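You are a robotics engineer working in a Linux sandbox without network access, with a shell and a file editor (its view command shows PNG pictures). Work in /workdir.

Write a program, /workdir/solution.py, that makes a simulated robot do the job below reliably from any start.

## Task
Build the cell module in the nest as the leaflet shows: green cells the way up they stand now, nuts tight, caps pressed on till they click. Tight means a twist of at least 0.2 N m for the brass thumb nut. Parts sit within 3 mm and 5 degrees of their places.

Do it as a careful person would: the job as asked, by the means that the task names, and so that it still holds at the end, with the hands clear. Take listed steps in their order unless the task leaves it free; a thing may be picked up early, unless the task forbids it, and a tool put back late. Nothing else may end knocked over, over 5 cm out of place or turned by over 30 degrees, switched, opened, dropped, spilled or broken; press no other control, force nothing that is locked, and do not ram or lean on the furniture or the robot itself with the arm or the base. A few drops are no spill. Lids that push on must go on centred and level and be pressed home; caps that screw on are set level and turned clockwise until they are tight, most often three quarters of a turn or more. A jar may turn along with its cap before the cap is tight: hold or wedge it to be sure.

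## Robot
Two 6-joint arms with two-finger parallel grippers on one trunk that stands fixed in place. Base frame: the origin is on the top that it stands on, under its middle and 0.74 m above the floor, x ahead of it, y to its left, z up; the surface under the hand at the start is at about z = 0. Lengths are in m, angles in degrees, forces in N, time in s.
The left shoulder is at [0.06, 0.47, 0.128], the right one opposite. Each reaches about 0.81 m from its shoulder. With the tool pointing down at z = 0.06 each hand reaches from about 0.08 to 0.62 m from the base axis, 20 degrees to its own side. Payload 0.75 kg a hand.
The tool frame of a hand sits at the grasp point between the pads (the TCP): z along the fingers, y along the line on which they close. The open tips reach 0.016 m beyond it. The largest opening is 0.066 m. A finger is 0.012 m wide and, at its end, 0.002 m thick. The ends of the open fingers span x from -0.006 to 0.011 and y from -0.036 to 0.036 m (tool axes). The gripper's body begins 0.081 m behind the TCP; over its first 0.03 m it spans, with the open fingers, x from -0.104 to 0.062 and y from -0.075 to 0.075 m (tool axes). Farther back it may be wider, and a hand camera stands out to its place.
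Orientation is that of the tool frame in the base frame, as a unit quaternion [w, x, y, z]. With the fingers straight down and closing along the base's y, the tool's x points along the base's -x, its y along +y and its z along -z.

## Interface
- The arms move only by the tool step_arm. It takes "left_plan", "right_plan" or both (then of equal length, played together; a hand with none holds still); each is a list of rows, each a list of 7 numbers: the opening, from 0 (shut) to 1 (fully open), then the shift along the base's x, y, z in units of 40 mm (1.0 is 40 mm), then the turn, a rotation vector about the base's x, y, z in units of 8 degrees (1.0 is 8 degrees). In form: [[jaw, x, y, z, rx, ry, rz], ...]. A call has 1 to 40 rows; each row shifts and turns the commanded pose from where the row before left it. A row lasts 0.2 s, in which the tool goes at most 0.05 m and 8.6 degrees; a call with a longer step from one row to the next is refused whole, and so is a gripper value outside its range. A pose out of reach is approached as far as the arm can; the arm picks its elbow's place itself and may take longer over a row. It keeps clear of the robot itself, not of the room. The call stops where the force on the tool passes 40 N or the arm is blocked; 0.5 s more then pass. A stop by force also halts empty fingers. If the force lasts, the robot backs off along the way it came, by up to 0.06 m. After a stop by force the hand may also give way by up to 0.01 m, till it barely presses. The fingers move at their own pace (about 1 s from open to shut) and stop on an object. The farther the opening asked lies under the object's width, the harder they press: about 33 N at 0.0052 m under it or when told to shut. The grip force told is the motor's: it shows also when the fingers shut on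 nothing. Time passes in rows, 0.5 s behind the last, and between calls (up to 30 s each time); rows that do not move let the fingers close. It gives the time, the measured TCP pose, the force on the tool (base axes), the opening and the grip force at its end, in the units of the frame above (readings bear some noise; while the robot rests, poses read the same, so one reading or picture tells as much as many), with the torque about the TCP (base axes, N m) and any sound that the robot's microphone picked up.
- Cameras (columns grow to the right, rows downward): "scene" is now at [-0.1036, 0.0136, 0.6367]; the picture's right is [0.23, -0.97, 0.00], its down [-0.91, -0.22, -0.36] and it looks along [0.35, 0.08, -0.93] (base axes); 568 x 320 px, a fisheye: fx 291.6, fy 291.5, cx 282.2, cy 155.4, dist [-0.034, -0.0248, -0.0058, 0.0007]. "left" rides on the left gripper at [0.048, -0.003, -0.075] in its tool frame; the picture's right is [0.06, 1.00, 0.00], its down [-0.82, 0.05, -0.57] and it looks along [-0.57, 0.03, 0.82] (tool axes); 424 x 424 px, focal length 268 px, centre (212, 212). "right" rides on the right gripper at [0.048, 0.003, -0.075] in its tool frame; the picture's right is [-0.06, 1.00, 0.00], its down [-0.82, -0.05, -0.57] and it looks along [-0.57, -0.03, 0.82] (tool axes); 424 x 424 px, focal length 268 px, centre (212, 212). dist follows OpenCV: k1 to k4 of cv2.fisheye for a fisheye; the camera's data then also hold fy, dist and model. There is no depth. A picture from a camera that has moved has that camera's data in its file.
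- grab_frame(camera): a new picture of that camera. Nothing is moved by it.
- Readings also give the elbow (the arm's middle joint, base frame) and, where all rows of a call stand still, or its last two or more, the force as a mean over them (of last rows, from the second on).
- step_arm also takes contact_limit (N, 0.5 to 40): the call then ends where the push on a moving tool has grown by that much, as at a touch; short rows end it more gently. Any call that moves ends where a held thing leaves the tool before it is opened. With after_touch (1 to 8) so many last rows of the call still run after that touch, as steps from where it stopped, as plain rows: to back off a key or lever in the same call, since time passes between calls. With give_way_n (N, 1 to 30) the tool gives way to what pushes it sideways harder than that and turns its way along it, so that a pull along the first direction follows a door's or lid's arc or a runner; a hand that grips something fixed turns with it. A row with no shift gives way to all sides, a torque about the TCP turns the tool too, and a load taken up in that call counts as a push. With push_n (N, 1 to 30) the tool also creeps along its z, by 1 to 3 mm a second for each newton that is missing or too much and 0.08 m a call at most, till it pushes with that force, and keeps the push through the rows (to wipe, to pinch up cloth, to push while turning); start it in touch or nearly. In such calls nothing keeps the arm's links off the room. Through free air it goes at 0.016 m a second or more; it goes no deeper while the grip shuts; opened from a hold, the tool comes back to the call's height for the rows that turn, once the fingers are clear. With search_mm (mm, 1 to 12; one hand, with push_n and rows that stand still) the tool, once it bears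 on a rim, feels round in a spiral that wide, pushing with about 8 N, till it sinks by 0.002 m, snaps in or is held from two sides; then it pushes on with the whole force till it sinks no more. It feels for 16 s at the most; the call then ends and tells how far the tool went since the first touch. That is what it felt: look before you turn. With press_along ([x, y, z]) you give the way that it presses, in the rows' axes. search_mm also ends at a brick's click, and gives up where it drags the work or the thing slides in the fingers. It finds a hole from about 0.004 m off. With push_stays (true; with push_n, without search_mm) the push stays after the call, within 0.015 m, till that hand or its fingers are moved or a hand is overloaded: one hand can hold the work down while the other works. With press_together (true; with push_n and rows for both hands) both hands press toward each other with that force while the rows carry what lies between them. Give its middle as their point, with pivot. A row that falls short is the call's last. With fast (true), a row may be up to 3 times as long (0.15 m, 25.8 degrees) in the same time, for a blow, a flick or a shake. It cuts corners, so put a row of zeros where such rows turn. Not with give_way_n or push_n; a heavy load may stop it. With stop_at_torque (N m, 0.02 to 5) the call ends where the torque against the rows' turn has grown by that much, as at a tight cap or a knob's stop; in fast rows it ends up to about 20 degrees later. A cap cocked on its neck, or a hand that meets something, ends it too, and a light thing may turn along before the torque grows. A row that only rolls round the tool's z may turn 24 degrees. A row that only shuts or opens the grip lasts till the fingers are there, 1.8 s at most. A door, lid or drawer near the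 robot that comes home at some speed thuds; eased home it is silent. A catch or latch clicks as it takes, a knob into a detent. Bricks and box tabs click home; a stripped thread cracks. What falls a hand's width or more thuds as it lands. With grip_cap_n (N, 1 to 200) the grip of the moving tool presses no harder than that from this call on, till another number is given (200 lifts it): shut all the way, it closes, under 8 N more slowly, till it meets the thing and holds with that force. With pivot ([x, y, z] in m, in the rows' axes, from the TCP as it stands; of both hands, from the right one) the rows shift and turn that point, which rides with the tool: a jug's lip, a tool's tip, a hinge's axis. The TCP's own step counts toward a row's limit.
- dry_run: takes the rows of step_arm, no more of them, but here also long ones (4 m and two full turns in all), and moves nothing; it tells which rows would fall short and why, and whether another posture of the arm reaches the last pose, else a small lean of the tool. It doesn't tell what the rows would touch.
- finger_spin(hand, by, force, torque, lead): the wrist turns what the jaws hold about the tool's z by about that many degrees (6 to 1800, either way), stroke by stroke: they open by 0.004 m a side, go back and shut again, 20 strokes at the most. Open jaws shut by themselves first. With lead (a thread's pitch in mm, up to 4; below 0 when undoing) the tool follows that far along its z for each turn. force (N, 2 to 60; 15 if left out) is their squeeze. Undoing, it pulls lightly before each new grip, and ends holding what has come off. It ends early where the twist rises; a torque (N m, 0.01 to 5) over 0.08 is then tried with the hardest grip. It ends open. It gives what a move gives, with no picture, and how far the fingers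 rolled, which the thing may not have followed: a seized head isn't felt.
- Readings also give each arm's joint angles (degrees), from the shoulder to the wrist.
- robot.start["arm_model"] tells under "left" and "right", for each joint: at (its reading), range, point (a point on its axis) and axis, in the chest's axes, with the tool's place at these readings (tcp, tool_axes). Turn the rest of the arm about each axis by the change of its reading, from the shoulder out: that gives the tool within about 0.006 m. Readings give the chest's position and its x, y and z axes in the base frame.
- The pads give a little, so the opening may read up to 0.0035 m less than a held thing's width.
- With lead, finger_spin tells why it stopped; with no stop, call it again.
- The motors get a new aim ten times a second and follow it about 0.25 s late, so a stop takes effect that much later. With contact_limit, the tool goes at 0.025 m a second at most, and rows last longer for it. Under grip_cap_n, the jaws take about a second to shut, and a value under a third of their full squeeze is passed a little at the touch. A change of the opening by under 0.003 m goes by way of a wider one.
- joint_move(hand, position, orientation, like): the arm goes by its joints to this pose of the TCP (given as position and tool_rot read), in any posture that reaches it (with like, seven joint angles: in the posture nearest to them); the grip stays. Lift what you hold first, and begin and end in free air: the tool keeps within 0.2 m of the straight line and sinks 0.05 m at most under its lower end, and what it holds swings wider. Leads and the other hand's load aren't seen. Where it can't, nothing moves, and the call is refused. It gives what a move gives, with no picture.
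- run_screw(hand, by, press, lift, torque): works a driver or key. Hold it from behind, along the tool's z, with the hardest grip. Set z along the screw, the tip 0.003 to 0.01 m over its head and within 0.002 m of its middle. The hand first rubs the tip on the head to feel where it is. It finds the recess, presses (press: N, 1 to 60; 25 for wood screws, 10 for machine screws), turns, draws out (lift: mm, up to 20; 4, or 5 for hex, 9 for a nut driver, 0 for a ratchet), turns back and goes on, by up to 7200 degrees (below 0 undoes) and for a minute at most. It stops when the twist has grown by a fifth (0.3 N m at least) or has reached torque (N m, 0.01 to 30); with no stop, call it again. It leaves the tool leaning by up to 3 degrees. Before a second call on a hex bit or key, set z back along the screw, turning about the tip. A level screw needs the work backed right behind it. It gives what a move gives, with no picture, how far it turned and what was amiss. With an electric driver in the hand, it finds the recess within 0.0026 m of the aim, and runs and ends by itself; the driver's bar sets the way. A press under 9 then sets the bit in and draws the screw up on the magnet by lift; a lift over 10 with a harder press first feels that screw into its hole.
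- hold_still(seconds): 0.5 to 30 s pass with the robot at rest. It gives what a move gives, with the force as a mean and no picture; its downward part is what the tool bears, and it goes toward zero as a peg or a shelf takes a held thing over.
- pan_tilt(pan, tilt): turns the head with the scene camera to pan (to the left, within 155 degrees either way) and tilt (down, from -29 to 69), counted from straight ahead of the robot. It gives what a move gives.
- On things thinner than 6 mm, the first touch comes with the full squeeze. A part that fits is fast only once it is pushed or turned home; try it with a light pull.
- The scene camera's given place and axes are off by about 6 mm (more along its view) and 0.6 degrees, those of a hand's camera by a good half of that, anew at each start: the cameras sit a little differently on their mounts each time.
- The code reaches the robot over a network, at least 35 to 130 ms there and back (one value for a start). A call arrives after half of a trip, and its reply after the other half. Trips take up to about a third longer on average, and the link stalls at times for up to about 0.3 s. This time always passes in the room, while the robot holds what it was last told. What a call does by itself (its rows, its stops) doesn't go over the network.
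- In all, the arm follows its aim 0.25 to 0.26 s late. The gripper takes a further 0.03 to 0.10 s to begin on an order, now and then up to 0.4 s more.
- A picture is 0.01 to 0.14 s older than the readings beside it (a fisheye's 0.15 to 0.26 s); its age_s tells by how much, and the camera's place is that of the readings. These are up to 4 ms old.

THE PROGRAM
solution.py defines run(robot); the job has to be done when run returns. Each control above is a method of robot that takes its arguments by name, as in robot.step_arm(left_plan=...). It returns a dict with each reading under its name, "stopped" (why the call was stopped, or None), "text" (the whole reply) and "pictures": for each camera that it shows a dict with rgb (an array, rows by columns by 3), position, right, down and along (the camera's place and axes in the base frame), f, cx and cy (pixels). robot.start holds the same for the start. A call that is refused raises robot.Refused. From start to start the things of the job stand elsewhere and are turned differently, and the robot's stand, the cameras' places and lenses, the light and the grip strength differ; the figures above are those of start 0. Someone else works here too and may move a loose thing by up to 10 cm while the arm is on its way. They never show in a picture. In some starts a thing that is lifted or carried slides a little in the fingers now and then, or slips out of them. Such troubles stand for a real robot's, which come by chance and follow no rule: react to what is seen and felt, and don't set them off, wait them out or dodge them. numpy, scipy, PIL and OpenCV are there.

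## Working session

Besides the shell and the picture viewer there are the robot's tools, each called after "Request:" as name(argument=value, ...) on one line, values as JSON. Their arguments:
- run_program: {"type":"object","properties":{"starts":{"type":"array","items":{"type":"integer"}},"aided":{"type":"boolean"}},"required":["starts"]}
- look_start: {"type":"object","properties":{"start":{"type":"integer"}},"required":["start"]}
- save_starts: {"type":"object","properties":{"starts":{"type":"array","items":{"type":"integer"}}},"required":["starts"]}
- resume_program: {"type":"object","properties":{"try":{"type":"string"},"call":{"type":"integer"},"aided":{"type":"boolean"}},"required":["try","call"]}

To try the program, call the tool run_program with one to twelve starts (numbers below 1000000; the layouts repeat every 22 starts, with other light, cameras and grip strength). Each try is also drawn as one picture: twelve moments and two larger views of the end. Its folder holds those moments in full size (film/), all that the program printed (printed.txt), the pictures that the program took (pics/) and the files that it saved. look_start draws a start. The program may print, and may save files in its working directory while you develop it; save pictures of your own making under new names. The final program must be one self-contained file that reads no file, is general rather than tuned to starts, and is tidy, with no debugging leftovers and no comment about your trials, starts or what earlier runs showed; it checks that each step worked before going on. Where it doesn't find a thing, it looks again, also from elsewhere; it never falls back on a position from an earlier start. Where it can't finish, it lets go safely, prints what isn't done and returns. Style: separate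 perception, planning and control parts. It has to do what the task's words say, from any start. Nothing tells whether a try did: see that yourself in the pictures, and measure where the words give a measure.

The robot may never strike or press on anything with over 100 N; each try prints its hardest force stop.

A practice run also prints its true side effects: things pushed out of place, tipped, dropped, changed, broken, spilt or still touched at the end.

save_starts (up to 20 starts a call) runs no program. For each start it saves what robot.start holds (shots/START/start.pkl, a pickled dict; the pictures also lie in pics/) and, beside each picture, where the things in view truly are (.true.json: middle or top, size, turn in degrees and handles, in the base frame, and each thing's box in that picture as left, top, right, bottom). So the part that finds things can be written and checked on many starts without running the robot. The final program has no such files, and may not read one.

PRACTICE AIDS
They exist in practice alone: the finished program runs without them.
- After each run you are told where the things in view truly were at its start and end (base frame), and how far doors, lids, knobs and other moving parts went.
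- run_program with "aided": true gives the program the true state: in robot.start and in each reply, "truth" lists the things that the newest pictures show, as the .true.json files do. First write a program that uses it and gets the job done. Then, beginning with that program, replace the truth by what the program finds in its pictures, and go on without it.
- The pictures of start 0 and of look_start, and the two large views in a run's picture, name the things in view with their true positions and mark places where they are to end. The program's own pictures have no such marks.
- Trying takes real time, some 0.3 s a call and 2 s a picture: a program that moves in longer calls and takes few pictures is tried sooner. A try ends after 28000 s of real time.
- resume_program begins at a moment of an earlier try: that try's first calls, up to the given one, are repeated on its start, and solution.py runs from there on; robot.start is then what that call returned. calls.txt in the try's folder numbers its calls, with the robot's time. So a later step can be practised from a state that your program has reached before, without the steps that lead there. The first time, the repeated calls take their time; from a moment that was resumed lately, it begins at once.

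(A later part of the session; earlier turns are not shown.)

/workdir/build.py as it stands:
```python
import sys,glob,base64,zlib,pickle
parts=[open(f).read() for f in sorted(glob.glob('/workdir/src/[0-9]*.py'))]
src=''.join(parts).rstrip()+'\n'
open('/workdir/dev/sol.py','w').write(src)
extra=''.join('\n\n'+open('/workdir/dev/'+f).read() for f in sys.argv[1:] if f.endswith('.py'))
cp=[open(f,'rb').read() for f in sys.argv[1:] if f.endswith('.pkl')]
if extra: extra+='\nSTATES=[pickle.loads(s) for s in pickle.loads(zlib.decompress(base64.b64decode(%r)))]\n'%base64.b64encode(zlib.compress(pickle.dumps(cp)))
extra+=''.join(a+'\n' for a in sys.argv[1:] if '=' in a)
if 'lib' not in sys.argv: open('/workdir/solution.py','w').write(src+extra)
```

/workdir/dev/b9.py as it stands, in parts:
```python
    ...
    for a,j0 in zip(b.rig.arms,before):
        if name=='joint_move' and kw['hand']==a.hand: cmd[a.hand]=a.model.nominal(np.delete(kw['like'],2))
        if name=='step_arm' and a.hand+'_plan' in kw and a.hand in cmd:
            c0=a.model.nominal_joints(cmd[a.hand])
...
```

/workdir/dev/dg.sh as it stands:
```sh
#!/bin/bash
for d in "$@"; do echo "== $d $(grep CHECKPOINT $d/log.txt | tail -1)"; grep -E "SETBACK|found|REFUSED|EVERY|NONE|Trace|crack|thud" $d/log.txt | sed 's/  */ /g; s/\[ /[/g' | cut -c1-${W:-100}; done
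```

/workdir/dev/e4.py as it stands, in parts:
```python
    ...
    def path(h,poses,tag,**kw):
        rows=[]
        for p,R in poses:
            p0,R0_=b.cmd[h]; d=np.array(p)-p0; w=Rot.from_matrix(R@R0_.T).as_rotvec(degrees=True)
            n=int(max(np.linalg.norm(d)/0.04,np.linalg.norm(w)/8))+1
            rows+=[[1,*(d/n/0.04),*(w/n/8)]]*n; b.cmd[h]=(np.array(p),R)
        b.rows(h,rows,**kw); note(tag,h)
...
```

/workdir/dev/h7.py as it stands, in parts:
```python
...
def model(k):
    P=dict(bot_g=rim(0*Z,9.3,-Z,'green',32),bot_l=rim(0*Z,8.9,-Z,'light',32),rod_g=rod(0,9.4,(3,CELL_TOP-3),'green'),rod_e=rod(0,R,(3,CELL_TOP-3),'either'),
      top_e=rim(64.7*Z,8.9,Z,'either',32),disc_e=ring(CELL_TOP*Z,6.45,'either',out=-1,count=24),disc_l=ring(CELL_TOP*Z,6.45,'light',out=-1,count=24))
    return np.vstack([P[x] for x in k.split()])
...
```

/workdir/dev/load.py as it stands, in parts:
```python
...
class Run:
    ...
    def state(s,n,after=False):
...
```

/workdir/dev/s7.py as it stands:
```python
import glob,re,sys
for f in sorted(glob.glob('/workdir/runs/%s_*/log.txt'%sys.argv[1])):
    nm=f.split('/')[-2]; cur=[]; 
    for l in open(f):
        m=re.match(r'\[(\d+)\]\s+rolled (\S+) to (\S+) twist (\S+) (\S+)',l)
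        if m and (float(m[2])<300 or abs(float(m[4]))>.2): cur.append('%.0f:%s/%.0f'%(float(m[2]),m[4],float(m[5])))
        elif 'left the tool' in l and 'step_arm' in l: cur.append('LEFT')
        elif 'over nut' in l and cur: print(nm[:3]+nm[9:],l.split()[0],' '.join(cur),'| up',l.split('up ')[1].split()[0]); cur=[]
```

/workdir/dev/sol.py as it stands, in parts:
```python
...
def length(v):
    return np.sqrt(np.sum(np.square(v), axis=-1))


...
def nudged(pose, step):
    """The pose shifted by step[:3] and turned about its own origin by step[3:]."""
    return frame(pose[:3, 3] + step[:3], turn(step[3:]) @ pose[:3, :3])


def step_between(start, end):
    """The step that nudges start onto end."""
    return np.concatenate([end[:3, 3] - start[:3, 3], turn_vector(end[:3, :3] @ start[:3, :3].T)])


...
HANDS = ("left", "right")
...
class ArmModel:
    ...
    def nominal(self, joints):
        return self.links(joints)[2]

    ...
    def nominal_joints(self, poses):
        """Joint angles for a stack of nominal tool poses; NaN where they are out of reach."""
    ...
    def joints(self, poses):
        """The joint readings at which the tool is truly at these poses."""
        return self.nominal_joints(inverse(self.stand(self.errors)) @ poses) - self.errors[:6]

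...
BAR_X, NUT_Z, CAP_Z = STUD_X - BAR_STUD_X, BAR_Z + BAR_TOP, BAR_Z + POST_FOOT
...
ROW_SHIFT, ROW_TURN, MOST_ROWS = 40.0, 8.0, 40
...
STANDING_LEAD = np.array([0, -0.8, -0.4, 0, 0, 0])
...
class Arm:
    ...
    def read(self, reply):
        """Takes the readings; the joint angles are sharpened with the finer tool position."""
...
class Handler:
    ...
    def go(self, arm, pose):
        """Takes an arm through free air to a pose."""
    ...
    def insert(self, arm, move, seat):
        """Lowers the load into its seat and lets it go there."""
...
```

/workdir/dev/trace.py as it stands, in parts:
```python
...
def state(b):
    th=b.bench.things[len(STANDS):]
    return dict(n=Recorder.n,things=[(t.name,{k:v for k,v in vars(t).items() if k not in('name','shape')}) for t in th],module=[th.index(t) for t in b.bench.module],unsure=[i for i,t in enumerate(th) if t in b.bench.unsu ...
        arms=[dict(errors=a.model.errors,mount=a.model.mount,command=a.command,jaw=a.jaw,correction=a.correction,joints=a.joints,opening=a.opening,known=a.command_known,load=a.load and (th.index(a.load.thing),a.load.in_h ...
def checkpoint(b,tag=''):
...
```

```bash
cd /workdir/dev && cat > b10.py <<'E'
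from load import *
np.set_printoptions(precision=2,suppress=True,linewidth=220)
R=Run(sys.argv[1]); hand=sys.argv[2]; lo,hi=int(sys.argv[3]),int(sys.argv[4]); b=R.state(hi); a=b.rig.arms[HANDS.index(hand)]; cmd=None
for n,(name,kw,r) in enumerate(R.rec[:hi+1]):
    if not isinstance(r,dict) or 'clock' not in r: continue
    a.read(r)
    if name=='joint_move' and kw['hand']==hand:
        cmd=a.model.nominal(np.delete(kw['like'],2))
        if n>=lo: print(n,'JM',step_between(a.model.nominal(a.joints),cmd))
    if name=='step_arm' and hand+'_plan' in kw and cmd is not None:
        for row in kw[hand+'_plan']: cmd=nudged(cmd,np.array(row[1:])*np.repeat([40,8],3))
        c=a.model.nominal_joints(cmd)
        if n>=lo and (len(kw[hand+'_plan'])>int(sys.argv[5]) or r['stopped']): print(n,len(kw[hand+'_plan']),'S' if r['stopped'] else ' ','lead',c-a.joints,'cart',step_between(a.model.nominal(a.joints+STANDING_LEAD),cmd),a.joints.round(0), r['text'].split('clock')[0].strip()[:80])
E
python b10.py 032_start49 right 0 600 5 | tail -70
```

```text
2 JM [-1.   -1.07  2.49 -0.11 -0.89  0.1 ]
46 JM [-0.03  1.03  5.59  0.76 -0.26 -0.07]
49 JM [ 0.18 -0.59  7.38  1.35 -0.77  0.4 ]
52 JM [ 3.91  3.18  6.58  1.09 -0.79 -0.32]
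55 JM [-0.25  0.02 10.64  1.6  -1.04  0.03]
58 JM [-0.52  1.76  4.25  0.51 -0.09  0.03]
61 JM [-1.98 -0.62  5.78  1.36  0.02 -0.01]
64 JM [ 1.36  3.12  5.28  1.13 -0.08  0.04]
67 JM [-0.39 -3.02  2.87  0.37 -0.69 -0.34]
70 JM [ 2.66  1.64  6.43  0.71 -0.81  0.35]
73 JM [ 0.52 -0.13  8.02  0.93 -0.75 -0.29]
76 JM [-3.17 -1.33 16.07  0.98 -1.53 -0.3 ]
79 JM [-1.26 -1.    5.36 -0.2  -1.08 -0.4 ]
82 JM [ 1.13  0.85  4.94  0.16 -0.85  0.47]
85 JM [-1.2  -1.01  2.82 -0.42 -1.    0.2 ]
86 12   lead [-0.19 -0.21  0.22  0.35 -0.22 -0.58] cart [-1.88 -2.64 -4.6  -0.54  0.72  0.11] [ 58. -10. 134.  19.  66.  59.] 
94 21   lead [-0.03 -0.78  0.35 -0.21 -0.37  0.07] cart [ 0.31 -2.08 -3.56 -0.45 -0.08 -0.01] [ 72.  36.  64.  -7.  99. -14.] 
106 7   lead [ 0.12 -1.78  0.3  -0.04 -0.48  0.11] cart [-1.18 -1.54  3.55  0.74 -0.2   0.03] [ 76.  10. 102.  -1.  62.   5.] 
114 6   lead [-0.1  -0.52 -0.49  0.27 -0.3  -0.2 ] cart [ 0.54  1.4  -1.8   0.18  0.18  0.07] [69. 25. 71. -0. 77. -2.] 
120 6   lead [-0.11 -0.46  0.04 -0.1  -0.43  0.32] cart [ 0.88 -1.23 -5.26 -0.34  0.08 -0.39] [70. 27. 79. -1. 67. -2.] 
125 22   lead [-0.25 -0.63 -0.25  0.05  0.13 -0.11] cart [-0.48 -0.7  -1.4   0.05  0.45 -0.13] [ -0. -30. 112.  -0.  98.   4.] 
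146 29   lead [-0.06 -0.09 -1.86 -0.13  0.53 -0.19] cart [ 1.09  4.13  1.5   0.21 -0.19  0.15] [88. 32. 69. -0. 64.  2.] 
154 10   lead [ 0.2  -1.97  0.7   0.   -0.86  0.2 ] cart [-2.48 -1.83  3.52  0.87 -0.32 -0.02] [66. 11. 90.  2. 65. -5.] 
160 7   lead [ 0.04 -0.16 -0.06  0.08 -0.53 -0.15] cart [-0.62 -0.19 -6.62 -0.4   0.2   0.13] [66. 15. 98.  3. 52. -6.] 
165 8   lead [ 0.06 -0.59  0.84 -0.4  -1.13  0.36] cart [ 0.43 -1.44 -8.54 -0.35 -0.24 -0.18] [81. 33. 66. -2. 67. 10.] 
173 10   lead [ 0.18 -0.38 -0.12 -0.03 -0.45  0.4 ] cart [-0.96  1.   -4.55 -0.21  0.18 -0.21] [65.  7. 95.  2. 63. -7.] 
179 7   lead [-0.11 -0.36 -0.04  0.15 -0.32 -0.09] cart [-0.08 -1.24 -5.12 -0.39  0.3  -0.1 ] [ 65.  12. 103.   2.  50.  -7.] 
184 18   lead [-0.25 -0.75  0.08 -0.07 -0.13  0.09] cart [-0.71 -1.11 -2.67 -0.06  0.39 -0.36] [ -0. -30. 111.  -1.  98.   4.] 
346 9   lead [ 0.14 -0.22  0.07 -0.04 -0.13  0.41] cart [-2.87 -0.63 -5.13 -0.5   0.82 -0.24] [ 25.   4. 115.   5.  70.  53.] 
354 22   lead [-0.05 -0.06  0.03  0.02 -0.47  0.08] cart [ 0.09 -1.61 -6.16 -0.69  0.08 -0.14] [ 85.   1. 119.  -1.  60.  14.] 
362 14   lead [-0.37 -0.09  0.04  0.34 -0.06 -0.4 ] cart [-2.81 -1.91 -4.93 -0.19  1.1  -0.16] [ 24. -13. 137.  -1.  55. -65.] 
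370 15   lead [-0.35 -0.14 -1.15  0.1   0.09  0.12] cart [ 3.33  2.   -1.3   0.03  0.09 -0.48] [ 69.  19.  78.  -1.  84. -17.] 
376 11   lead [-0.23 -0.27  0.13  0.4  -0.46 -0.38] cart [-0.03 -1.51 -6.84 -0.43  0.56  0.04] [ 69.  22.  87.  -1.  71. -17.] 
381 31   lead [ 0.09 -0.45  0.   -0.21 -0.19  0.32] cart [-0.88 -0.7  -5.86 -0.56  0.28 -0.24] [ 47.  48.  45.   7.  81. 136.] 
389 32   lead [-0.04 -2.32  0.22  0.1  -0.17 -0.11] cart [-0.72 -2.37  9.94  1.05 -0.21  0.09] [ 72.  37.  48.  -4. 106. -15.] 
396 8   lead [-0.11 -0.29  0.51  0.49 -0.95 -0.01] cart [-0.91 -0.34 -9.19 -0.3   0.62 -0.1 ] [ 72.  33.  64.  -4.  90. -15.] 
402 22   lead [-0.31 -0.74 -0.14  0.34 -0.05  0.41] cart [-0.39  0.09 -1.58  0.35  0.26 -0.67] [ -0. -30. 112.  -1.  98.   4.] 
406 22   lead [-0.01  0.23 -2.34 -0.7   0.63  0.1 ] cart [ 3.24  4.15  1.88  0.18 -0.71 -0.31] [80. 24. 58. -7. 97. 83.] 
408 16   lead [-0.22 -1.74 -0.2   0.46 -0.31 -0.44] cart [-0.39 -1.18  6.29  1.13 -0.04  0.24] [ 67.  13.  75.   2.  86. -18.] 
410 9   lead [-0.32  0.12 -1.58  0.61  0.49 -0.27] cart [ 1.98  2.41 -1.27  0.11  0.6   0.11] [ 62.  24.  57.   6.  97. -73.] 
412 18   lead [ 0.09 -0.24  0.11  0.09 -0.47  0.15] cart [-1.   -1.92 -5.56 -0.6   0.14 -0.1 ] [ 85.   1. 119.  -1.  60.  44.] 
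416 15   lead [-0.39 -0.71 -0.05  0.62 -0.33 -0.63] cart [-0.23 -0.2  -2.07  0.08  0.54  0.08] [ 75. -18. 121.   4.  72. -49.] 
418 16   lead [ 0.14  0.24 -1.37  0.02  0.75 -0.09] cart [-0.43  2.6  -1.46 -0.78  0.21  0.27] [  77.    3.   99.    3.   83. -136.] 
420 40   lead [ 0.34 -0.2  -0.78 -0.46 -0.17  0.62] cart [-0.64  2.75 -1.87 -0.   -0.51 -0.18] [ 92.   4.  98.  -3.  85. 114.] 
421 6   lead [ 0.3  -0.28 -0.65 -0.45  0.31  0.6 ] cart [-0.34  0.48 -1.8  -0.49 -0.54 -0.23] [ 94.   5.  97.  -4.  84. 152.] 
423 22   lead [-0.39 -1.54  0.15  0.37 -0.37 -0.41] cart [ 0.98 -1.49  1.73  0.59  0.27 -0.16] [ 85.   2. 119.  -1.  59.  14.] 
431 10   lead [-0.16  0.23 -1.58  0.51  0.61 -0.47] cart [ 0.83  3.49 -1.41 -0.25  0.64  0.24] [ 67.  11.  86.  -1.  82. -48.] 
438 8   lead [-0.03  0.18  0.27  0.06 -0.62  0.18] cart [ -0.53  -1.36 -10.57  -0.93   0.42  -0.17] [ 70.  18.  89.  -6.  78. -48.] 
445 9   lead [-0.53 -1.42 -0.18  0.58  0.05 -0.03] cart [ 0.24 -2.41  2.55  0.57  0.36 -0.51] [65. -6. 98.  0. 81. -6.] 
447 16   lead [-0.32  0.47 -2.21  0.33  1.46 -0.23] cart [ 2.69  1.72  0.25 -0.56  0.77  0.08] [  56.   12.   75.    6.   94. -104.] 
449 40   lead [ 0.12 -0.67 -1.08 -0.43  0.47  0.55] cart [ 0.82  0.37  2.59 -0.09 -0.4  -0.46] [ 67.  13.  73.   1.  91. 145.] 
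452 12   lead [ 0.19 -1.53 -0.2  -0.52 -0.01  0.19] cart [ 0.06 -1.9   4.25  0.44 -0.62 -0.01] [78.  8. 81. -8. 92. 97.] 
454 18   lead [-0.53 -0.54 -0.42  0.55  0.34 -0.09] cart [-0.53  0.06 -0.85  0.55  0.58 -0.36] [  0. -30. 112.  -1.  98.   4.] 
584 30   lead [-0.49  0.18 -0.89  0.4   0.93  0.08] cart [ 1.48 -0.72 -4.18 -1.2   0.83 -0.43] [ 78.  12. 111.  26.  52. -83.] 
592 17   lead [-0.83 -0.92 -0.69  0.5  -0.21 -0.65] cart [ 4.33 -0.02  2.83  0.63 -0.04 -0.36] [ 66. -10. 118.  -4.  50.  11.] 
599 4 S lead [-0.64  0.57  0.05  0.82 -0.05 -0.52] cart [  0.89  -3.46 -11.64  -1.4    1.24  -0.53] [ 66.  -6. 123.  -4.  41.  10.] 
```

```bash
cd /workdir/dev && python - <<'E'
from load import *
np.set_printoptions(precision=2,suppress=True,linewidth=220)
R=Run('032_start49'); last=None
for n,(name,kw,r) in enumerate(R.rec[:586]):
    if n<453 or 'clock' not in r: continue
    now=(r['right_position'],r['right_joint angles'])
    if now!=last or r['stopped']: print(n,name,[k for k in kw],(r['stopped'] or '')[:50],now)
    last=now
E
```

```text
454 step_arm ['right_plan']  ([0.2614, -0.4728, 0.2594], [0.1, -29.7, 0.0, 111.9, -0.9, 97.5, 3.7])
455 step_arm ['left_plan']  ([0.2598, -0.4728, 0.2586], [0.0, -29.9, 0.0, 112.2, -0.8, 97.6, 3.6])
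457 step_arm ['left_plan']  ([0.2597, -0.4728, 0.2585], [0.0, -30.0, 0.0, 112.2, -0.8, 97.6, 3.6])
458 step_arm ['left_plan']  ([0.2596, -0.4728, 0.2584], [0.0, -30.0, 0.0, 112.2, -0.8, 97.6, 3.6])
459 step_arm ['left_plan']  ([0.2595, -0.4728, 0.2584], [0.0, -30.0, 0.0, 112.2, -0.8, 97.6, 3.6])
460 step_arm ['left_plan']  ([0.2594, -0.4728, 0.2583], [0.0, -30.0, 0.0, 112.2, -0.8, 97.6, 3.6])
461 step_arm ['left_plan']  ([0.2593, -0.4728, 0.2583], [0.0, -30.0, 0.0, 112.3, -0.8, 97.6, 3.6])
462 step_arm ['left_plan']  ([0.2593, -0.4729, 0.2584], [0.0, -30.0, 0.0, 112.3, -0.8, 97.6, 3.6])
463 step_arm ['left_plan']  ([0.2591, -0.4729, 0.2583], [-0.1, -30.0, 0.0, 112.3, -0.8, 97.6, 3.6])
465 step_arm ['left_plan']  ([0.259, -0.4729, 0.2583], [-0.1, -30.0, 0.0, 112.3, -0.7, 97.6, 3.6])
467 step_arm ['left_plan']  ([0.2589, -0.4729, 0.2582], [-0.1, -30.1, 0.0, 112.3, -0.7, 97.6, 3.6])
469 step_arm ['left_plan']  ([0.2588, -0.4729, 0.2582], [-0.1, -30.1, 0.0, 112.3, -0.7, 97.6, 3.6])
470 step_arm ['left_plan', 'contact_limit']  ([0.2588, -0.4729, 0.2582], [-0.1, -30.1, 0.0, 112.4, -0.7, 97.6, 3.6])
471 step_arm ['left_plan', 'contact_limit']  ([0.2587, -0.4728, 0.2582], [-0.1, -30.1, 0.0, 112.4, -0.7, 97.7, 3.6])
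474 step_arm ['left_plan']  ([0.2586, -0.4728, 0.2582], [-0.1, -30.1, 0.0, 112.4, -0.7, 97.7, 3.6])
477 step_arm ['left_plan']  ([0.2585, -0.4728, 0.2582], [-0.1, -30.1, 0.0, 112.4, -0.7, 97.7, 3.6])
480 step_arm ['left_plan']  ([0.2584, -0.4728, 0.2582], [-0.1, -30.2, 0.0, 112.4, -0.7, 97.7, 3.6])
483 step_arm ['left_plan', 'stop_at_torque']  ([0.2582, -0.4728, 0.2583], [-0.1, -30.2, 0.0, 112.4, -0.7, 97.7, 3.6])
487 step_arm ['left_plan']  ([0.2582, -0.4728, 0.2584], [-0.1, -30.2, 0.0, 112.4, -0.7, 97.7, 3.6])
488 step_arm ['left_plan', 'stop_at_torque']  ([0.2582, -0.4729, 0.2582], [-0.1, -30.2, 0.0, 112.4, -0.7, 97.7, 3.6])
490 step_arm ['left_plan']  ([0.2582, -0.4729, 0.2582], [-0.1, -30.3, 0.0, 112.4, -0.7, 97.7, 3.6])
492 step_arm ['left_plan']  ([0.2582, -0.4729, 0.2583], [-0.1, -30.3, 0.0, 112.4, -0.7, 97.7, 3.6])
493 step_arm ['left_plan']  ([0.2581, -0.4729, 0.2583], [-0.1, -30.3, 0.0, 112.4, -0.7, 97.7, 3.6])
494 step_arm ['left_plan', 'stop_at_torque']  ([0.2581, -0.473, 0.2583], [-0.1, -30.3, 0.0, 112.4, -0.7, 97.7, 3.6])
501 step_arm ['left_plan', 'stop_at_torque']  ([0.2581, -0.473, 0.2584], [-0.1, -30.3, 0.0, 112.4, -0.7, 97.7, 3.6])
502 step_arm ['left_plan']  ([0.258, -0.473, 0.2584], [-0.1, -30.3, 0.0, 112.4, -0.7, 97.7, 3.6])
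517 step_arm ['left_plan']  ([0.258, -0.473, 0.2584], [-0.2, -30.3, 0.0, 112.4, -0.7, 97.7, 3.6])
522 step_arm ['left_plan', 'stop_at_torque'] stopped in row 38 (left hand): the torque grew by  ([0.258, -0.473, 0.2584], [-0.2, -30.3, 0.0, 112.4, -0.7, 97.7, 3.6])
534 step_arm ['left_plan']  ([0.258, -0.473, 0.2584], [-0.2, -30.3, 0.0, 112.4, -0.7, 97.7, 3.5])
540 step_arm ['left_plan', 'stop_at_torque'] stopped in row 4 (left hand): the torque grew by t ([0.258, -0.473, 0.2584], [-0.2, -30.3, 0.0, 112.4, -0.7, 97.7, 3.5])
547 step_arm ['left_plan']  ([0.258, -0.473, 0.2585], [-0.2, -30.3, 0.0, 112.4, -0.7, 97.7, 3.5])
558 step_arm ['left_plan', 'stop_at_torque'] stopped in row 5 (left hand): the torque grew by t ([0.258, -0.473, 0.2585], [-0.2, -30.3, 0.0, 112.4, -0.7, 97.7, 3.5])
576 step_arm ['left_plan', 'stop_at_torque'] stopped in row 3 (left hand): the torque grew by t ([0.258, -0.473, 0.2585], [-0.2, -30.3, 0.0, 112.4, -0.7, 97.7, 3.5])
584 step_arm ['right_plan']  ([0.0758, -0.0664, 0.0608], [78.0, 11.9, 0.0, 110.9, 25.6, 52.3, -83.0])
```

```bash
cd /workdir && cat dev/s15.py; python dev/s15.py 2>&1 | tail -40
```

```text
import glob,re,sys,numpy as np,collections
num=lambda s:np.array(s.split(),float)
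rel=collections.defaultdict(list); lineup=collections.defaultdict(list)
for f in sorted(glob.glob('/workdir/runs/02[5-9]_*/log.txt')+glob.glob('/workdir/runs/03[2-9]_*/log.txt')):
    nm=f.split('/')[-2]; L=[l for l in open(f)]; name=None; last=None; brings=[]
    for l in L:
        if m:=re.search(r'PLAN (.*) (left|right) cost \S+ (final|via)',l): name,hand,final=m[1],m[2],m[3]=='final'; last=None; brings=[]
        elif m:=re.search(r'sight (\S+) .* off \[(.*)\]',l):
            last=num(m[2])
            if name and final and len(brings)>=2:
                k=[b for b in brings if b[2]>{'cell':26,'nut':13,'plate':26,'carrier':10}.get(name,16 if 'bar' in name else 12)+.8]
                if k: lineup[nm,hand].append(np.hypot(*k[-1][:2]))
            brings=[]
        elif m:=re.search(r'bring \[(.*?)\]',l): brings.append(num(m[1]))
        elif (m:=re.search(r'over (.*?) (\d\.\d\d) .* side (\S+) up (\S+) ptp (\S+)',l)) and last is not None and m[1]==name:
            rel[name.split()[-1]].append((np.hypot(*last[:2]),last[2],float(m[2]),float(m[4]),nm[:3]+nm[9:])); last=None
for k,v in rel.items():
    a=np.array([x[:4] for x in v]); print(k,len(v),'lateral',np.percentile(a[:,0],[50,90,97,100]).round(1),'height',np.percentile(a[:,1],[0,10,50,90,97,100]).round(1))
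    print('    ',[tuple(np.round(x[:4],1).tolist())+(x[4],) for x in sorted(v,key=lambda x:-x[0])[:5]])
print(' '.join('%s%s:%.1f/%.1f'%(k[0][:3]+k[0][9:],k[1][0],np.median(v),max(v)) for k,v in lineup.items()))
a=np.concatenate(list(lineup.values())); print(len(a),np.percentile(a,[50,75,90,97,100]).round(1))
carrier 34 lateral [0.7 1.3 1.6 2.5] height [-1.2 -1.  -0.4  0.   0.3  1.2]
     [(2.5, -0.2, 0.3, 8.2, '02510'), (1.6, -0.1, 0.7, 0.1, '02922'), (1.6, 0.1, 0.7, 0.5, '02516'), (1.3, -0.5, 0.7, -1.4, '02641'), (1.2, -0.4, 0.8, -0.2, '02840')]
cell 404 lateral [0.7 1.4 2.  5.6] height [ 4.  11.2 13.1 14.5 15.4 18.6]
     [(5.6, 11.7, 0.8, 0.4, '02519'), (5.4, 12.3, 0.7, 0.4, '02641'), (4.2, 11.9, 0.8, 1.6, '02858'), (4.0, 16.0, 0.8, 0.6, '02637'), (3.7, 4.0, 0.8, -0.6, '02954')]
plate 30 lateral [1.3 1.8 2.1 2.5] height [-2.3 -1.  -0.1  1.   1.6  1.6]
     [(2.5, 0.6, 0.8, 0.1, '03233'), (2.0, 0.0, 0.8, 1.0, '02761'), (2.0, -0.7, 0.8, 1.5, '02518'), (1.8, 0.1, 0.8, 0.2, '02858'), (1.8, -0.5, 0.8, 1.4, '03231')]
bar 58 lateral [1.  1.8 2.2 2.6] height [-2.2  0.   1.6  2.4  3.4  4. ]
     [(2.6, -0.5, 0.8, -1.7, '02858'), (2.3, 0.4, 0.9, 0.6, '03233'), (2.2, 2.2, 0.6, 1.3, '02519'), (1.9, 1.0, 0.8, 1.2, '02925'), (1.9, 1.9, 0.5, 1.9, '02962')]
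nut 51 lateral [0.6 1.2 2.5 3.6] height [ 6.6  7.6  8.7  9.8 10.8 11.6]
     [(3.6, 11.6, 0.0, 1.2, '03249'), (2.8, 11.5, 0.6, 8.8, '02824'), (2.3, 8.7, 0.6, 9.6, '03230'), (2.2, 8.5, 0.6, 11.0, '02840'), (1.3, 9.1, 0.7, 11.4, '02748')]
cap 43 lateral [1.1 1.9 2.6 3.9] height [-0.5  0.3  1.7  2.6  3.7  4.3]
     [(3.9, 4.3, 0.2, -0.0, '02629'), (2.6, 3.8, 0.5, 2.8, '03230'), (2.4, 0.2, 0.8, 2.0, '02828'), (2.0, 1.4, 0.8, 2.9, '02925'), (1.9, 2.7, 0.7, 1.9, '02748')]
02510r:0.4/1.7 02510l:1.8/3.1 02515r:0.5/0.9 02515l:1.2/1.3 02516r:1.1/1.4 02516l:0.4/1.8 02518r:1.0/1.5 02518l:0.5/1.0 02519r:0.6/1.1 02519l:0.6/1.6 0252r:0.6/2.8 0252l:0.5/1.5 02526r:0.6/0.8 02526l:0.7/2.3 02535r:1.9/1.9 02535l:0.6/4.7 0257r:1.1/1.3 0257l:1.0/1.8 02629r:0.8/2.0 02629l:0.5/1.5 02632r:0.7/1.7 02632l:0.6/6.6 02637r:0.5/2.1 02637l:0.4/1.0 02639r:0.8/1.4 02639l:0.6/1.1 02641r:0.5/0.8 02641l:0.6/1.4 02720r:0.7/1.2 02720l:0.6/4.3 02721r:0.4/1.0 02721l:0.6/1.1 02748r:0.7/1.6 02748l:0.5/1.7 02751r:0.5/1.1 02751l:0.4/3.2 02761r:0.6/1.6 02761l:0.6/2.3 02824r:0.7/1.6 02824l:0.7/1.5 02828r:1.0/2.4 02828l:0.5/1.5 02840r:1.2/2.6 02840l:0.7/1.7 02857r:1.3/1.6 02857l:0.5/1.7 02858r:0.8/8.0 02858l:0.7/2.1 02922r:0.3/1.3 02922l:0.6/1.5 02925r:0.6/0.8 02925l:0.6/1.3 02949r:1.2/2.0 02949l:0.5/1.7 02954r:0.6/1.9 02954l:0.7/4.5 02962r:0.9/5.5 02962l:0.7/6.3 03223r:0.4/1.1 03223l:0.4/1.6 03230r:0.7/2.9 03230l:0.6/0.8 03231r:0.8/2.2 03231l:1.1/2.3 03233r:0.8/4.1 03233l:0.5/2.1 03249r:0.6/2.9 03249l:0.8/1.3
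695 [0.6 0.9 1.5 2.3 8. ]
```

```bash
cd /workdir && for d in runs/02[0-9]_* runs/03*; do [ -f $d/log.txt ] && grep -h "REFUSED" $d/log.txt | cut -c1-200 | sed "s|^|$d |" | head -3; done; grep -n "command_known" src/*.py dev/trace.py dev/load.py | cut -c1-170; sed -n 120,200p dev/trace.py
```

```text
runs/022_start35 [396] REFUSED step_arm row 1 steps farther than a row can; nothing moved
runs/022_start35 [396] REFUSED step_arm row 1 steps farther than a row can; nothing moved
runs/022_start35 [396] REFUSED step_arm row 1 steps farther than a row can; nothing moved
src/50_control.py:36:        self.command, self.command_known, self.jaw, self.load = self.joints, False, 1.0, None
src/50_control.py:73:                self.load, self.command, self.command_known = None, self.joints, False
src/50_control.py:83:        self.command, self.command_known = joints, True
src/50_control.py:87:        if not self.command_known:
src/50_control.py:105:                self.command, self.command_known = self.joints + STANDING_LEAD, False
src/50_control.py:108:                self.command, self.command_known = self.joints, False
src/50_control.py:113:                self.command_known = False
dev/trace.py:30:        arms=[dict(errors=a.model.errors,mount=a.model.mount,command=a.command,jaw=a.jaw,correction=a.correction,joints=a.joints,opening=a.opening,known=a
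dev/trace.py:39:        a.model.errors=d['errors']; a.model.mount=d['mount']; a.command=d['command']; a.jaw=d['jaw']; a.correction=d['correction']; a.command_known=False
@wrap(Scout,'look_everywhere')
def _(orig,s):
    log('EVERYWHERE',s.bench.missing()); orig(s); log('  missing',s.bench.missing())
@wrap(Setback,'__init__')
def _(orig,s,*a):
    log('SETBACK',a[0]); orig(s,*a)
@wrap(Builder,'step')
def _(orig,s,seat):
    if len(s.bench.module)>=UPTO or Recorder.n>MAXCALLS: raise KeyboardInterrupt
    checkpoint(s,'%d %s t=%.0f'%(len(s.bench.module),seat.name,Recorder.last.get('clock',0) if hasattr(Recorder,'last') else 0))
    try: return orig(s,seat)
    except Setback: raise
    except Exception: log(traceback.format_exc()); print(traceback.format_exc()[-600:]); raise
@wrap(Builder,'__init__')
def _(orig,s,robot):
    if robot.start['clock']>1:
        eye=dict(position=[0,0,0],right=[1,0,0],down=[0,1,0],along=[0,0,1]); robot.start={**robot.start,'pictures':{h:eye for h in HANDS}}
    orig(s,robot); LAST['builder']=s
    if robot.start['clock']>1:
        j=np.concatenate([np.delete(robot.start[h+'_joint angles'],2) for h in HANDS])
        restore(s,min(STATES,key=lambda st:np.abs(np.concatenate([a['joints'] for a in st['arms']])-j).sum())); s.scout.survey=lambda pose:None
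UPTO=99; MAXCALLS=2200
_run=run
def run(robot):
    try: _run(Recorder(robot))
    except KeyboardInterrupt: print('cut short at',len(LAST['builder'].bench.module))
    except Exception: log(traceback.format_exc()); print(traceback.format_exc()[-600:])
    checkpoint(LAST['builder'],'end')
```

```bash
cd /workdir && python - <<'E'
import sys; sys.path.insert(0,'/workdir/dev'); from ed import sub
sub('50','''ROW_SHIFT, ROW_TURN, MOST_ROWS = 40.0, 8.0, 40
''','''ROW_SHIFT, ROW_TURN, MOST_ROWS = 40.0, 8.0, 40
TRUSTED_CALLS = 25
''')
sub('50','''    """One arm. It is told true tool poses, and turns them into commands for its soft joints."""''',
'''    """One arm. It is told true tool poses, and turns them into commands for its soft joints. Rows
    are steps, so the command that they add up to is trusted only for some calls, and not past a stop."""''')
sub('50','self.command, self.command_known, self.jaw, self.load = self.joints, False, 1.0, None','self.command, self.trust, self.jaw, self.load = self.joints, 0, 1.0, None')
sub('50','self.load, self.command, self.command_known = None, self.joints, False','self.load, self.command, self.trust = None, self.joints, 0')
sub('50','self.command, self.command_known = joints, True','self.command, self.trust = joints, TRUSTED_CALLS')
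sub('50','''        """In free air, makes sure of the command again after a stop."""
        if not self.command_known:''','''        """In free air, makes sure of the command again."""
        if self.trust <= 0:''')
sub('50','''            self.command = batch[-1]
''','''            self.command, self.trust = batch[-1], self.trust - 1
''')
sub('50','self.command, self.command_known = self.joints + STANDING_LEAD, False','self.command, self.trust = self.joints + STANDING_LEAD, 0')
sub('50','self.command, self.command_known = self.joints, False','self.command, self.trust = self.joints, 0')
sub('50','                self.command_known = False\n','                self.trust = 0\n')
sub('48','''pose at which it first meets something, the height at which it is let go, and by how much it
    may stand proud after that."""

    def __init__(self, name, bearer, pose, mouth, release=0.0, proud=4.2):
        self.name, self.bearer, self.pose = name, bearer, pose
        self.mouth, self.release, self.proud = mouth, release, proud
''','''pose at which it first meets something, the height at which it is let go, by how much it may
    stand proud after that, and how far to the side it may seem to be when it is let go."""

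    def __init__(self, name, bearer, pose, mouth, release=0.0, proud=4.2, play=7.0):
        self.name, self.bearer, self.pose = name, bearer, pose
        self.mouth, self.release, self.proud, self.play = mouth, release, proud, play
''')
sub('48','STUD_TOP - NUT_Z, 7.5, 12.5)','STUD_TOP - NUT_Z, 7.5, 12.5, 2)')
sub('60','length(miss[:2]) < 7):','length(miss[:2]) < seat.play):')
E
sed -i 's/known=a.command_known/known=a.trust/; s/a.command_known=False/a.trust=0/' dev/trace.py; grep -n "command_known" -r src dev/*.py | grep -v "^dev/sol.py" | cut -c1-150; grep -n "collect()" src/*
```

```text
src/60_handling.py:36:        arm.collect()
src/60_handling.py:66:        arm.collect()
src/60_handling.py:219:            arm.collect()
```

```bash
cd /workdir && cp -r src bak/src_08 && python build.py trace.py MAXCALLS=1400 && python -c "import ast;ast.parse(open('solution.py').read())"
```

```text
(no output)
```

Request:
run_program(starts=[34,59,38,63,71])

```text
start 34: the program ran to its end; ended at 1107 s after 706 calls; force stops 0; side effects: none; picture: runs/033_start34/film.png
truly, at the start (base frame, m): black cell carrier middle [0.156, -0.241, 0.042], turned 179.0 degrees; green battery cell middle [0.102, 0.292, 0.033], turned 56.0 degrees; green battery cell middle [0.121, 0.146, 0.033], turned 141.0 degrees; green battery cell middle [0.529, 0.154, 0.033], turned 79.0 degrees; green battery cell middle [0.516, 0.08, 0.033], turned -17.0 degrees; green battery cell middle [0.514, 0.268, 0.033], turned 137.0 degrees; green battery cell middle [0.348, 0.364, 0.033], turned 35.0 degrees; green battery cell middle [0.39, 0.397, 0.033], turned 155.0 degrees; green battery cell middle [0.154, 0.068, 0.033], turned -6.0 degrees; green battery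 cell middle [0.531, 0.225, 0.033], turned 72.0 degrees; green battery cell middle [0.294, 0.301, 0.038], turned -99.0 degrees; green battery cell middle [0.503, 0.025, 0.033], turned -34.0 degrees; green battery cell middle [0.17, 0.393, 0.033], turned 123.0 degrees; black top plate middle [0.349, -0.266, 0.009], turned -77.0 degrees; aluminium busbar middle [0.428, 0.051, 0.025], turned 113.0 degrees; copper busbar middle [0.328, -0.159, 0.017], turned 176.0 degrees
truly, at the end (base frame, m): black cell carrier middle [0.275, -0.001, 0.054], turned -90.0 degrees; green battery cell middle [0.287, 0.005, 0.049], turned 56.0 degrees; green battery cell middle [0.287, 0.049, 0.049], turned 169.0 degrees; green battery cell middle [0.287, -0.061, 0.049], turned 34.0 degrees; green battery cell middle [0.262, -0.006, 0.049], turned -34.0 degrees; green battery cell middle [0.287, -0.039, 0.049], turned 93.0 degrees; green battery cell middle [0.263, 0.038, 0.049], turned -28.0 degrees; green battery cell middle [0.262, 0.016, 0.049], turned 108.0 degrees; green battery cell middle [0.287, 0.027, 0.049], turned -6.0 degrees; green battery cell middle [0.287, -0.017, 0.049], turned 22.0 degrees; green battery cell middle [0.263, 0.061, 0.049], turned 142.0 degrees; green battery cell middle [0.263, -0.028, 0.049], turned -53.0 degrees; green battery cell middle [0.262, -0.051, 0.049], turned -57.0 degrees; black top plate middle [0.274, -0.001, 0.08], turned -90.0 degrees; aluminium busbar middle [0.274, -0.049, 0.092], turned -90.0 degrees; copper busbar middle [0.275, 0.048, 0.092], turned 90.0 degrees
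The module is built.

start 59: the program ran to its end; ended at 1067 s after 716 calls; force stops 0; side effects: none; picture: runs/033_start59/film.png
truly, at the start (base frame, m): black cell carrier middle [0.095, -0.232, 0.042], turned -121.0 degrees; green battery cell middle [0.179, 0.023, 0.033], turned -18.0 degrees; green battery cell middle [0.503, -0.072, 0.033], turned -164.0 degrees; green battery cell middle [0.227, 0.035, 0.033], turned -101.0 degrees; green battery cell middle [0.131, 0.122, 0.033], turned 135.0 degrees; green battery cell middle [0.209, -0.053, 0.033], turned -118.0 degrees; green battery cell middle [0.232, 0.336, 0.033], turned 5.0 degrees; green battery cell middle [0.478, 0.15, 0.033], turned -50.0 degrees; green battery cell middle [0.211, 0.187, 0.033], turned 102.0 degrees; green battery cell middle [0.482, 0.23, 0.033], turned -83.0 degrees; green battery cell middle [0.464, 0.086, 0.033], turned 75.0 degrees; green battery cell middle [0.11, 0.023, 0.033], turned 51.0 degrees; green battery cell middle [0.176, 0.065, 0.033], turned -177.0 degrees; black top plate middle [0.299, -0.348, 0.009], turned 7.0 degrees; aluminium busbar middle [0.334, -0.07, 0.024], turned 81.0 degrees; copper busbar middle [0.424, -0.051, 0.021], turned -129.0 degrees
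truly, at the end (base frame, m): black cell carrier middle [0.275, -0.101, 0.054], turned -90.0 degrees; green battery cell middle [0.287, -0.095, 0.049], turned -3.0 degrees; green battery cell middle [0.287, -0.118, 0.049], turned -100.0 degrees; green battery cell middle [0.262, -0.04, 0.049], turned 134.0 degrees; green battery cell middle [0.287, -0.051, 0.049], turned -133.0 degrees; green battery cell middle [0.262, -0.106, 0.049], turned -54.0 degrees; green battery cell middle [0.263, -0.128, 0.049], turned -109.0 degrees; green battery cell middle [0.262, -0.15, 0.049], turned 43.0 degrees; green battery cell middle [0.262, -0.062, 0.049], turned -127.0 degrees; green battery cell middle [0.263, -0.084, 0.049], turned 43.0 degrees; green battery cell middle [0.287, -0.073, 0.049], turned 35.0 degrees; green battery cell middle [0.287, -0.139, 0.049], turned -178.0 degrees; black top plate middle [0.275, -0.101, 0.08], turned 90.0 degrees; aluminium busbar middle [0.275, -0.149, 0.092], turned -90.0 degrees; copper busbar middle [0.276, -0.052, 0.092], turned 90.0 degrees; brass thumb nut middle [0.275, -0.185, 0.092], turned 0.0 degrees
The module is built.

start 38: the program ran to its end; ended at 1082 s after 690 calls; force stops 0; side effects: none; picture: runs/033_start38/film.png
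truly, at the start (base frame, m): black cell carrier middle [0.306, -0.18, 0.042], turned -85.0 degrees; green battery cell middle [0.451, 0.295, 0.033], turned 55.0 degrees; green battery cell middle [0.214, 0.256, 0.033], turned 8.0 degrees; green battery cell middle [0.127, 0.341, 0.033], turned -84.0 degrees; green battery cell middle [0.205, 0.126, 0.033], turned -140.0 degrees; green battery cell middle [0.139, 0.208, 0.033], turned -26.0 degrees; green battery cell middle [0.489, 0.367, 0.033], turned 56.0 degrees; green battery cell middle [0.224, 0.533, 0.033], turned -72.0 degrees; green battery cell middle [0.251, 0.471, 0.033], turned -13.0 degrees; green battery cell middle [0.491, 0.105, 0.033], turned -65.0 degrees; green battery cell middle [0.502, 0.222, 0.033], turned -50.0 degrees; green battery cell middle [0.31, 0.243, 0.033], turned -157.0 degrees; green battery cell middle [0.194, 0.369, 0.033], turned -86.0 degrees; black top plate middle [0.39, -0.16, 0.009], turned -90.0 degrees; aluminium busbar middle [0.283, 0.06, 0.023], turned -82.0 degrees; copper busbar middle [0.467, -0.001, 0.014], turned 108.0 degrees
truly, at the end (base frame, m): black cell carrier middle [0.275, 0.1, 0.054], turned 90.0 degrees; green battery cell middle [0.287, 0.039, 0.049], turned -21.0 degrees; green battery cell middle [0.262, 0.116, 0.049], turned -7.0 degrees; green battery cell middle [0.263, 0.138, 0.049], turned -87.0 degrees; green battery cell middle [0.287, 0.083, 0.049], turned -141.0 degrees; green battery cell middle [0.287, 0.128, 0.049], turned -10.0 degrees; green battery cell middle [0.287, 0.061, 0.049], turned 11.0 degrees; green battery cell middle [0.287, 0.105, 0.049], turned -69.0 degrees; green battery cell middle [0.262, 0.051, 0.049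], turned -63.0 degrees; green battery cell middle [0.263, 0.072, 0.049], turned -88.0 degrees; green battery cell middle [0.263, 0.095, 0.049], turned -177.0 degrees; green battery cell middle [0.263, 0.161, 0.049], turned -57.0 degrees; black top plate middle [0.275, 0.099, 0.08], turned -90.0 degrees; aluminium busbar middle [0.276, 0.051, 0.092], turned -91.0 degrees; copper busbar middle [0.276, 0.148, 0.092], turned 90.0 degrees; brass thumb nut middle [0.275, 0.184, 0.092], turned 58.0 degrees
The module is built.

start 63: the program ran to its end; ended at 2141 s after 1205 calls; force stops 0; side effects: none; picture: runs/033_start63/film.png
truly, at the start (base frame, m): black cell carrier middle [0.093, -0.277, 0.042], turned -47.0 degrees; green battery cell middle [0.227, 0.257, 0.033], turned 166.0 degrees; green battery cell middle [0.081, 0.107, 0.033], turned 101.0 degrees; green battery cell middle [0.374, -0.042, 0.033], turned -103.0 degrees; green battery cell middle [0.33, 0.042, 0.033], turned 45.0 degrees; green battery cell middle [0.117, 0.045, 0.033], turned 125.0 degrees; green battery cell middle [0.168, 0.281, 0.033], turned 84.0 degrees; green battery cell middle [0.063, 0.205, 0.033], turned -155.0 degrees; green battery cell middle [0.266, 0.338, 0.033], turned 88.0 degrees; green battery cell middle [0.011, 0.1, 0.033], turned -24.0 degrees; green battery cell middle [0.431, 0.161, 0.033], turned 53.0 degrees; green battery cell middle [0.319, 0.179, 0.033], turned 68.0 degrees; green battery cell middle [0.116, 0.309, 0.033], turned 61.0 degrees; black top plate middle [0.338, -0.424, 0.009], turned 88.0 degrees; aluminium busbar middle [0.339, -0.384, 0.021], turned 152.0 degrees; copper busbar middle [0.267, -0.117, 0.02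], turned -173.0 degrees
truly, at the end (base frame, m): black cell carrier middle [0.175, -0.1, 0.054], turned -90.0 degrees; green battery cell middle [0.163, -0.083, 0.049], turned 132.0 degrees; green battery cell middle [0.188, -0.094, 0.049], turned 98.0 degrees; green battery cell middle [0.188, -0.072, 0.049], turned -74.0 degrees; green battery cell middle [0.187, -0.116, 0.049], turned 65.0 degrees; green battery cell middle [0.187, -0.16, 0.049], turned 81.0 degrees; green battery cell middle [0.163, -0.149, 0.049], turned -87.0 degrees; green battery cell middle [0.163, -0.105, 0.049], turned 11.0 degrees; green battery cell middle [0.163, -0.127, 0.049], turned -45.0 degrees; green battery cell middle [0.187, -0.138, 0.049], turned 45.0 degrees; black top plate middle [0.175, -0.099, 0.08], turned 90.0 degrees; aluminium busbar middle [0.175, -0.148, 0.092], turned -90.0 degrees; copper busbar middle [0.176, -0.051, 0.092], turned 91.0 degrees; brass thumb nut middle [0.176, -0.016, 0.092], turned -107.0 degrees; red terminal cap middle [0.176, -0.135, 0.099], turned 170.0 degrees; brass thumb nut middle [0.175, -0.184, 0.092], turned -35.0 degrees
The module is built.

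start 71: the program ran to its end; ended at 978 s after 623 calls; force stops 0; side effects: none; picture: runs/033_start71/film.png
truly, at the start (base frame, m): black cell carrier middle [0.112, -0.245, 0.042], turned -6.0 degrees; green battery cell middle [0.163, -0.067, 0.033], turned -161.0 degrees; green battery cell middle [0.078, 0.093, 0.033], turned -24.0 degrees; green battery cell middle [0.202, 0.383, 0.033], turned 102.0 degrees; green battery cell middle [0.279, 0.339, 0.033], turned -16.0 degrees; green battery cell middle [0.391, 0.19, 0.033], turned 14.0 degrees; green battery cell middle [0.406, 0.104, 0.033], turned -89.0 degrees; green battery cell middle [0.415, 0.263, 0.033], turned 15.0 degrees; green battery cell middle [0.434, 0.166, 0.033], turned 33.0 degrees; green battery cell middle [0.142, 0.34, 0.033], turned 72.0 degrees; green battery cell middle [0.035, 0.288, 0.033], turned -21.0 degrees; green battery cell middle [0.159, 0.086, 0.033], turned 150.0 degrees; green battery cell middle [0.127, 0.135, 0.033], turned 65.0 degrees; black top plate middle [0.278, -0.376, 0.009], turned -86.0 degrees; aluminium busbar middle [0.313, -0.314, 0.018], turned 123.0 degrees; copper busbar middle [0.438, -0.026, 0.011], turned -85.0 degrees
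truly, at the end (base frame, m): black cell carrier middle [0.225, -0.05, 0.054], turned 90.0 degrees; green battery cell middle [0.237, -0.023, 0.049], turned -134.0 degrees; green battery cell middle [0.237, -0.045, 0.049], turned -42.0 degrees; green battery cell middle [0.212, -0.012, 0.049], turned 60.0 degrees; green battery cell middle [0.213, -0.034, 0.049], turned -65.0 degrees; green battery cell middle [0.237, -0.089, 0.049], turned -120.0 degrees; green battery cell middle [0.237, -0.111, 0.049], turned 6.0 degrees; green battery cell middle [0.212, -0.1, 0.049], turned -105.0 degrees; green battery cell middle [0.213, 0.01, 0.049], turned -83.0 degrees; green battery cell middle [0.237, -0.067, 0.049], turned 155.0 degrees; green battery cell middle [0.237, -0.001, 0.049], turned 75.0 degrees; black top plate middle [0.225, -0.051, 0.08], turned -90.0 degrees; aluminium busbar middle [0.224, -0.099, 0.092], turned -90.0 degrees; copper busbar middle [0.224, -0.002, 0.092], turned 90.0 degrees; brass thumb nut middle [0.225, 0.034, 0.092], turned 136.0 degrees; red terminal cap middle [0.224, -0.086, 0.099], turned 24.0 degrees
The module is built.
```

```bash
cd /workdir && bash dev/dg.sh runs/033* | uniq -f1 -c | cut -c1-190; python dev/s7.py '033'
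```

```text
      1 == runs/033_start34 [706] CHECKPOINT end cpu 163
      1 [85] found copper bar 0.85 [331.4 -160.2 6.8] [-6.3 26.5 173.9] tilt 18
      1 [364] SETBACK the copper bar is not where it was
      1 [373] found copper bar 0.75 [329.7 -147.7 -0. ] [-0. -0. -178.6] tilt 0
      1 == runs/033_start38 [690] CHECKPOINT end cpu 160
      1 [396] SETBACK the copper bar does not sit in its seat
      1 [405] found copper bar 0.68 [274.6 151.2 85.5] [-3.3 3.7 87.6] tilt 5
      1 == runs/033_start59 [716] CHECKPOINT end cpu 158
      1 [85] found nut 0.71 [213.4 -165. 3.2] [49.8 2.3 -167.8] tilt 33
      1 [85] found copper bar 0.82 [417. -48.7 11.5] [-20.5 41.2 -124.3] tilt 37
      1 [623] SETBACK the nut does not sit in its seat
      1 [633] found nut 0.83 [271.1 -185.6 84.9] [-0.2 -0.1 44.5] tilt 0
      1 == runs/033_start63 [1205] CHECKPOINT end cpu 317
      1 [240] SETBACK the cell does not go into its seat
      1 [273] SETBACK the cell is not where it was
      1 [283] found cell 0.38 [155. 286.7 0. ] [-0. 0. -59.9] tilt 0
      1 [287] SETBACK the cell is not where it was
      1 [296] found cell 0.35 [259.1 341. 0. ] [-0. -0. -60.6] tilt 0
      1 [327] SETBACK the cell does not sit in its seat
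      1 [337] found cell 0.66 [179.4 -157.9 16.1] [-0.3 -0.4 -74.6] tilt 0
      1 [348] SETBACK the cell slipped out of the fingers
      1 [358] found cell 0.35 [50.9 207.5 8.9] [117.5 18.7 -117.5] tilt 90
      1 [369] SETBACK the cell slipped out of the fingers
      1 [379] found cell 0.40 [104.4 315.9 -0. ] [0. 0. 0.] tilt 0
      1 [422] SETBACK the cell does not go into its seat
      1 [491] SETBACK the cell does not sit in its seat
      1 [501] found cell 0.27 [153.6 -80.1 16. ] [0. 0. -74.3] tilt 0
      1 [512] SETBACK the cell slipped out of the fingers
      1 [522] found cell 0.36 [258.2 343.9 -0. ] [-0. -0. -0.] tilt 0
      1 [542] SETBACK the cell does not sit in its seat
      1 [551] found cell 0.50 [153.7 -102.7 16.2] [-0.1 0.3 -74.3] tilt 0
      1 [556] SETBACK the cell is not where it was
      1 [566] found cell 0.44 [0.4 101.8 -0. ] [-0. 0. -0.] tilt 0
      1 [608] SETBACK the cell does not sit in its seat
      1 [618] found cell 0.50 [154.8 -149.6 39.6] [-10.8 4.2 60.3] tilt 11
      1 [640] SETBACK the cell is not where it was
      1 [649] found cell 0.48 [100.4 87.3 8.9] [-101.2 41.4 101.2] tilt 90
      1 [654] SETBACK the cell is not where it was
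      1 [664] found cell 0.45 [59.8 130.3 8.9] [34.9 85. -34.9] tilt 90
      1 [668] SETBACK the cell is not where it was
      1 [677] found cell 0.57 [57.4 130.4 8.9] [34.9 85. -34.9] tilt 90
      1 [692] SETBACK a pose is out of reach
      1 [701] SETBACK the cell is not where it was
      1 [711] found cell 0.75 [358.6 -35.6 0. ] [-0. 0. 60.] tilt 0
      1 [863] SETBACK the fingers missed the nut
      1 [873] found nut 0.30 [447.5 137. 3.2] [34.5 19.8 -116.3] tilt 33
      1 [972] SETBACK the fingers missed the nut
      1 [981] found nut 0.35 [460.4 131.4 0. ] [-0. -0. -0.] tilt 0
      1 [1002] >> step_arm ('', ['heard: thud'])
      1 [1004] SETBACK the nut does not sit in its seat
      1 [1014] found nut 0.57 [193.2 -303.6 -0. ] [0. -0. 0.] tilt 0
      1 [1033] SETBACK the nut does not sit in its seat
      1 [1041] found nut 0.32 [175.2 -155.4 93.5] [87.9 55. -87.9] tilt 90
      1 [1079] SETBACK the nut does not go into its seat
      1 == runs/033_start71 [623] CHECKPOINT end cpu 145
03334 [525] -0:0.22/26 2:0.22/26 2:0.30/25 3:0.32/25 3:0.26/26 2:0.31/26 3:0.26/26 | up 1.6
03334 [536] 58:-0.15/21 -0:0.23/21 1:0.41/22 | up 3.3
03334 [633] -0:0.24/26 2:0.33/26 2:0.32/26 3:0.34/26 3:0.35/26 3:0.29/26 2:0.28/26 3:0.31/26 3:0.25/26 | up 2.5
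03334 [648] 8:-0.06/25 -0:0.21/25 2:0.29/26 2:0.32/26 3:0.25/26 2:0.35/26 3:0.33/26 3:0.14/26 1:0.31/26 3:0.21/25 | up 2.6
03334 [659] 9:-0.09/25 0:0.28/26 2:0.37/26 | up 2.0
03338 [536] 300:-0.28/25 -1:0.03/25 1:0.25/25 2:0.37/25 2:0.37/25 2:0.42/25 | up 2.9
03338 [613] 313:-0.23/25 -0:0.17/25 2:0.31/25 2:0.37/25 2:0.37/25 2:0.33/25 2:0.41/25 | up 2.9
03338 [631] 4:-0.24/26 -0:0.17/26 3:0.13/26 3:0.07/26 2:0.16/25 2:0.26/25 2:0.31/25 2:0.33/25 2:0.34/25 2:0.39/25 | up 4.4
03359 [523] 8:-0.28/26 -0:0.19/26 2:0.19/26 2:0.26/26 2:0.43/26 | up 3.7
03359 [598] 0:0.27/26 2:0.22/26 3:0.19/26 3:0.14/25 1:0.29/25 2:0.32/25 4:0.21/25 | up 3.1
03359 [615] 12:-0.09/25 -0:0.24/25 2:0.30/26 2:0.32/26 3:0.30/26 3:0.25/26 2:0.30/26 3:0.26/26 3:0.24/26 3:0.16/25 | up 2.9
03359 [623] 59:-0.25/21 -0:0.11/21 3:0.05/20 | up 3.0
03359 [652] 17:-0.08/25 -0:0.30/25 2:0.19/25 2:0.24/26 3:0.27/26 3:0.16/26 3:0.12/26 1:0.29/26 3:0.18/25 2:0.15/25 | up 2.7
03359 [668] 26:-0.03/26 0:0.17/26 3:0.08/26 1:0.30/26 3:0.20/25 2:0.22/25 2:0.23/25 2:0.24/25 3:0.20/24 1:0.42/24 | up 4.8
03363 [893] LEFT | up 9.3
03363 [951] 289:-0.18/25 -0:0.22/25 2:0.32/25 2:0.37/25 2:0.34/25 3:0.39/25 2:0.40/25 3:0.37/25 3:0.38/26 3:0.37/26 | up 3.1
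03363 [960] 3:-0.15/25 -0:0.19/25 1:0.39/25 | up 3.6
03363 [1161] 310:-0.26/26 -0:0.13/26 1:0.35/26 2:0.34/26 2:0.42/26 | up 2.1
03371 [509] 293:-0.17/25 -0:0.25/25 2:0.38/25 2:0.40/25 2:0.45/25 | up 1.5
03371 [578] -0:0.21/25 2:0.38/25 2:0.46/25 | up 3.3
```

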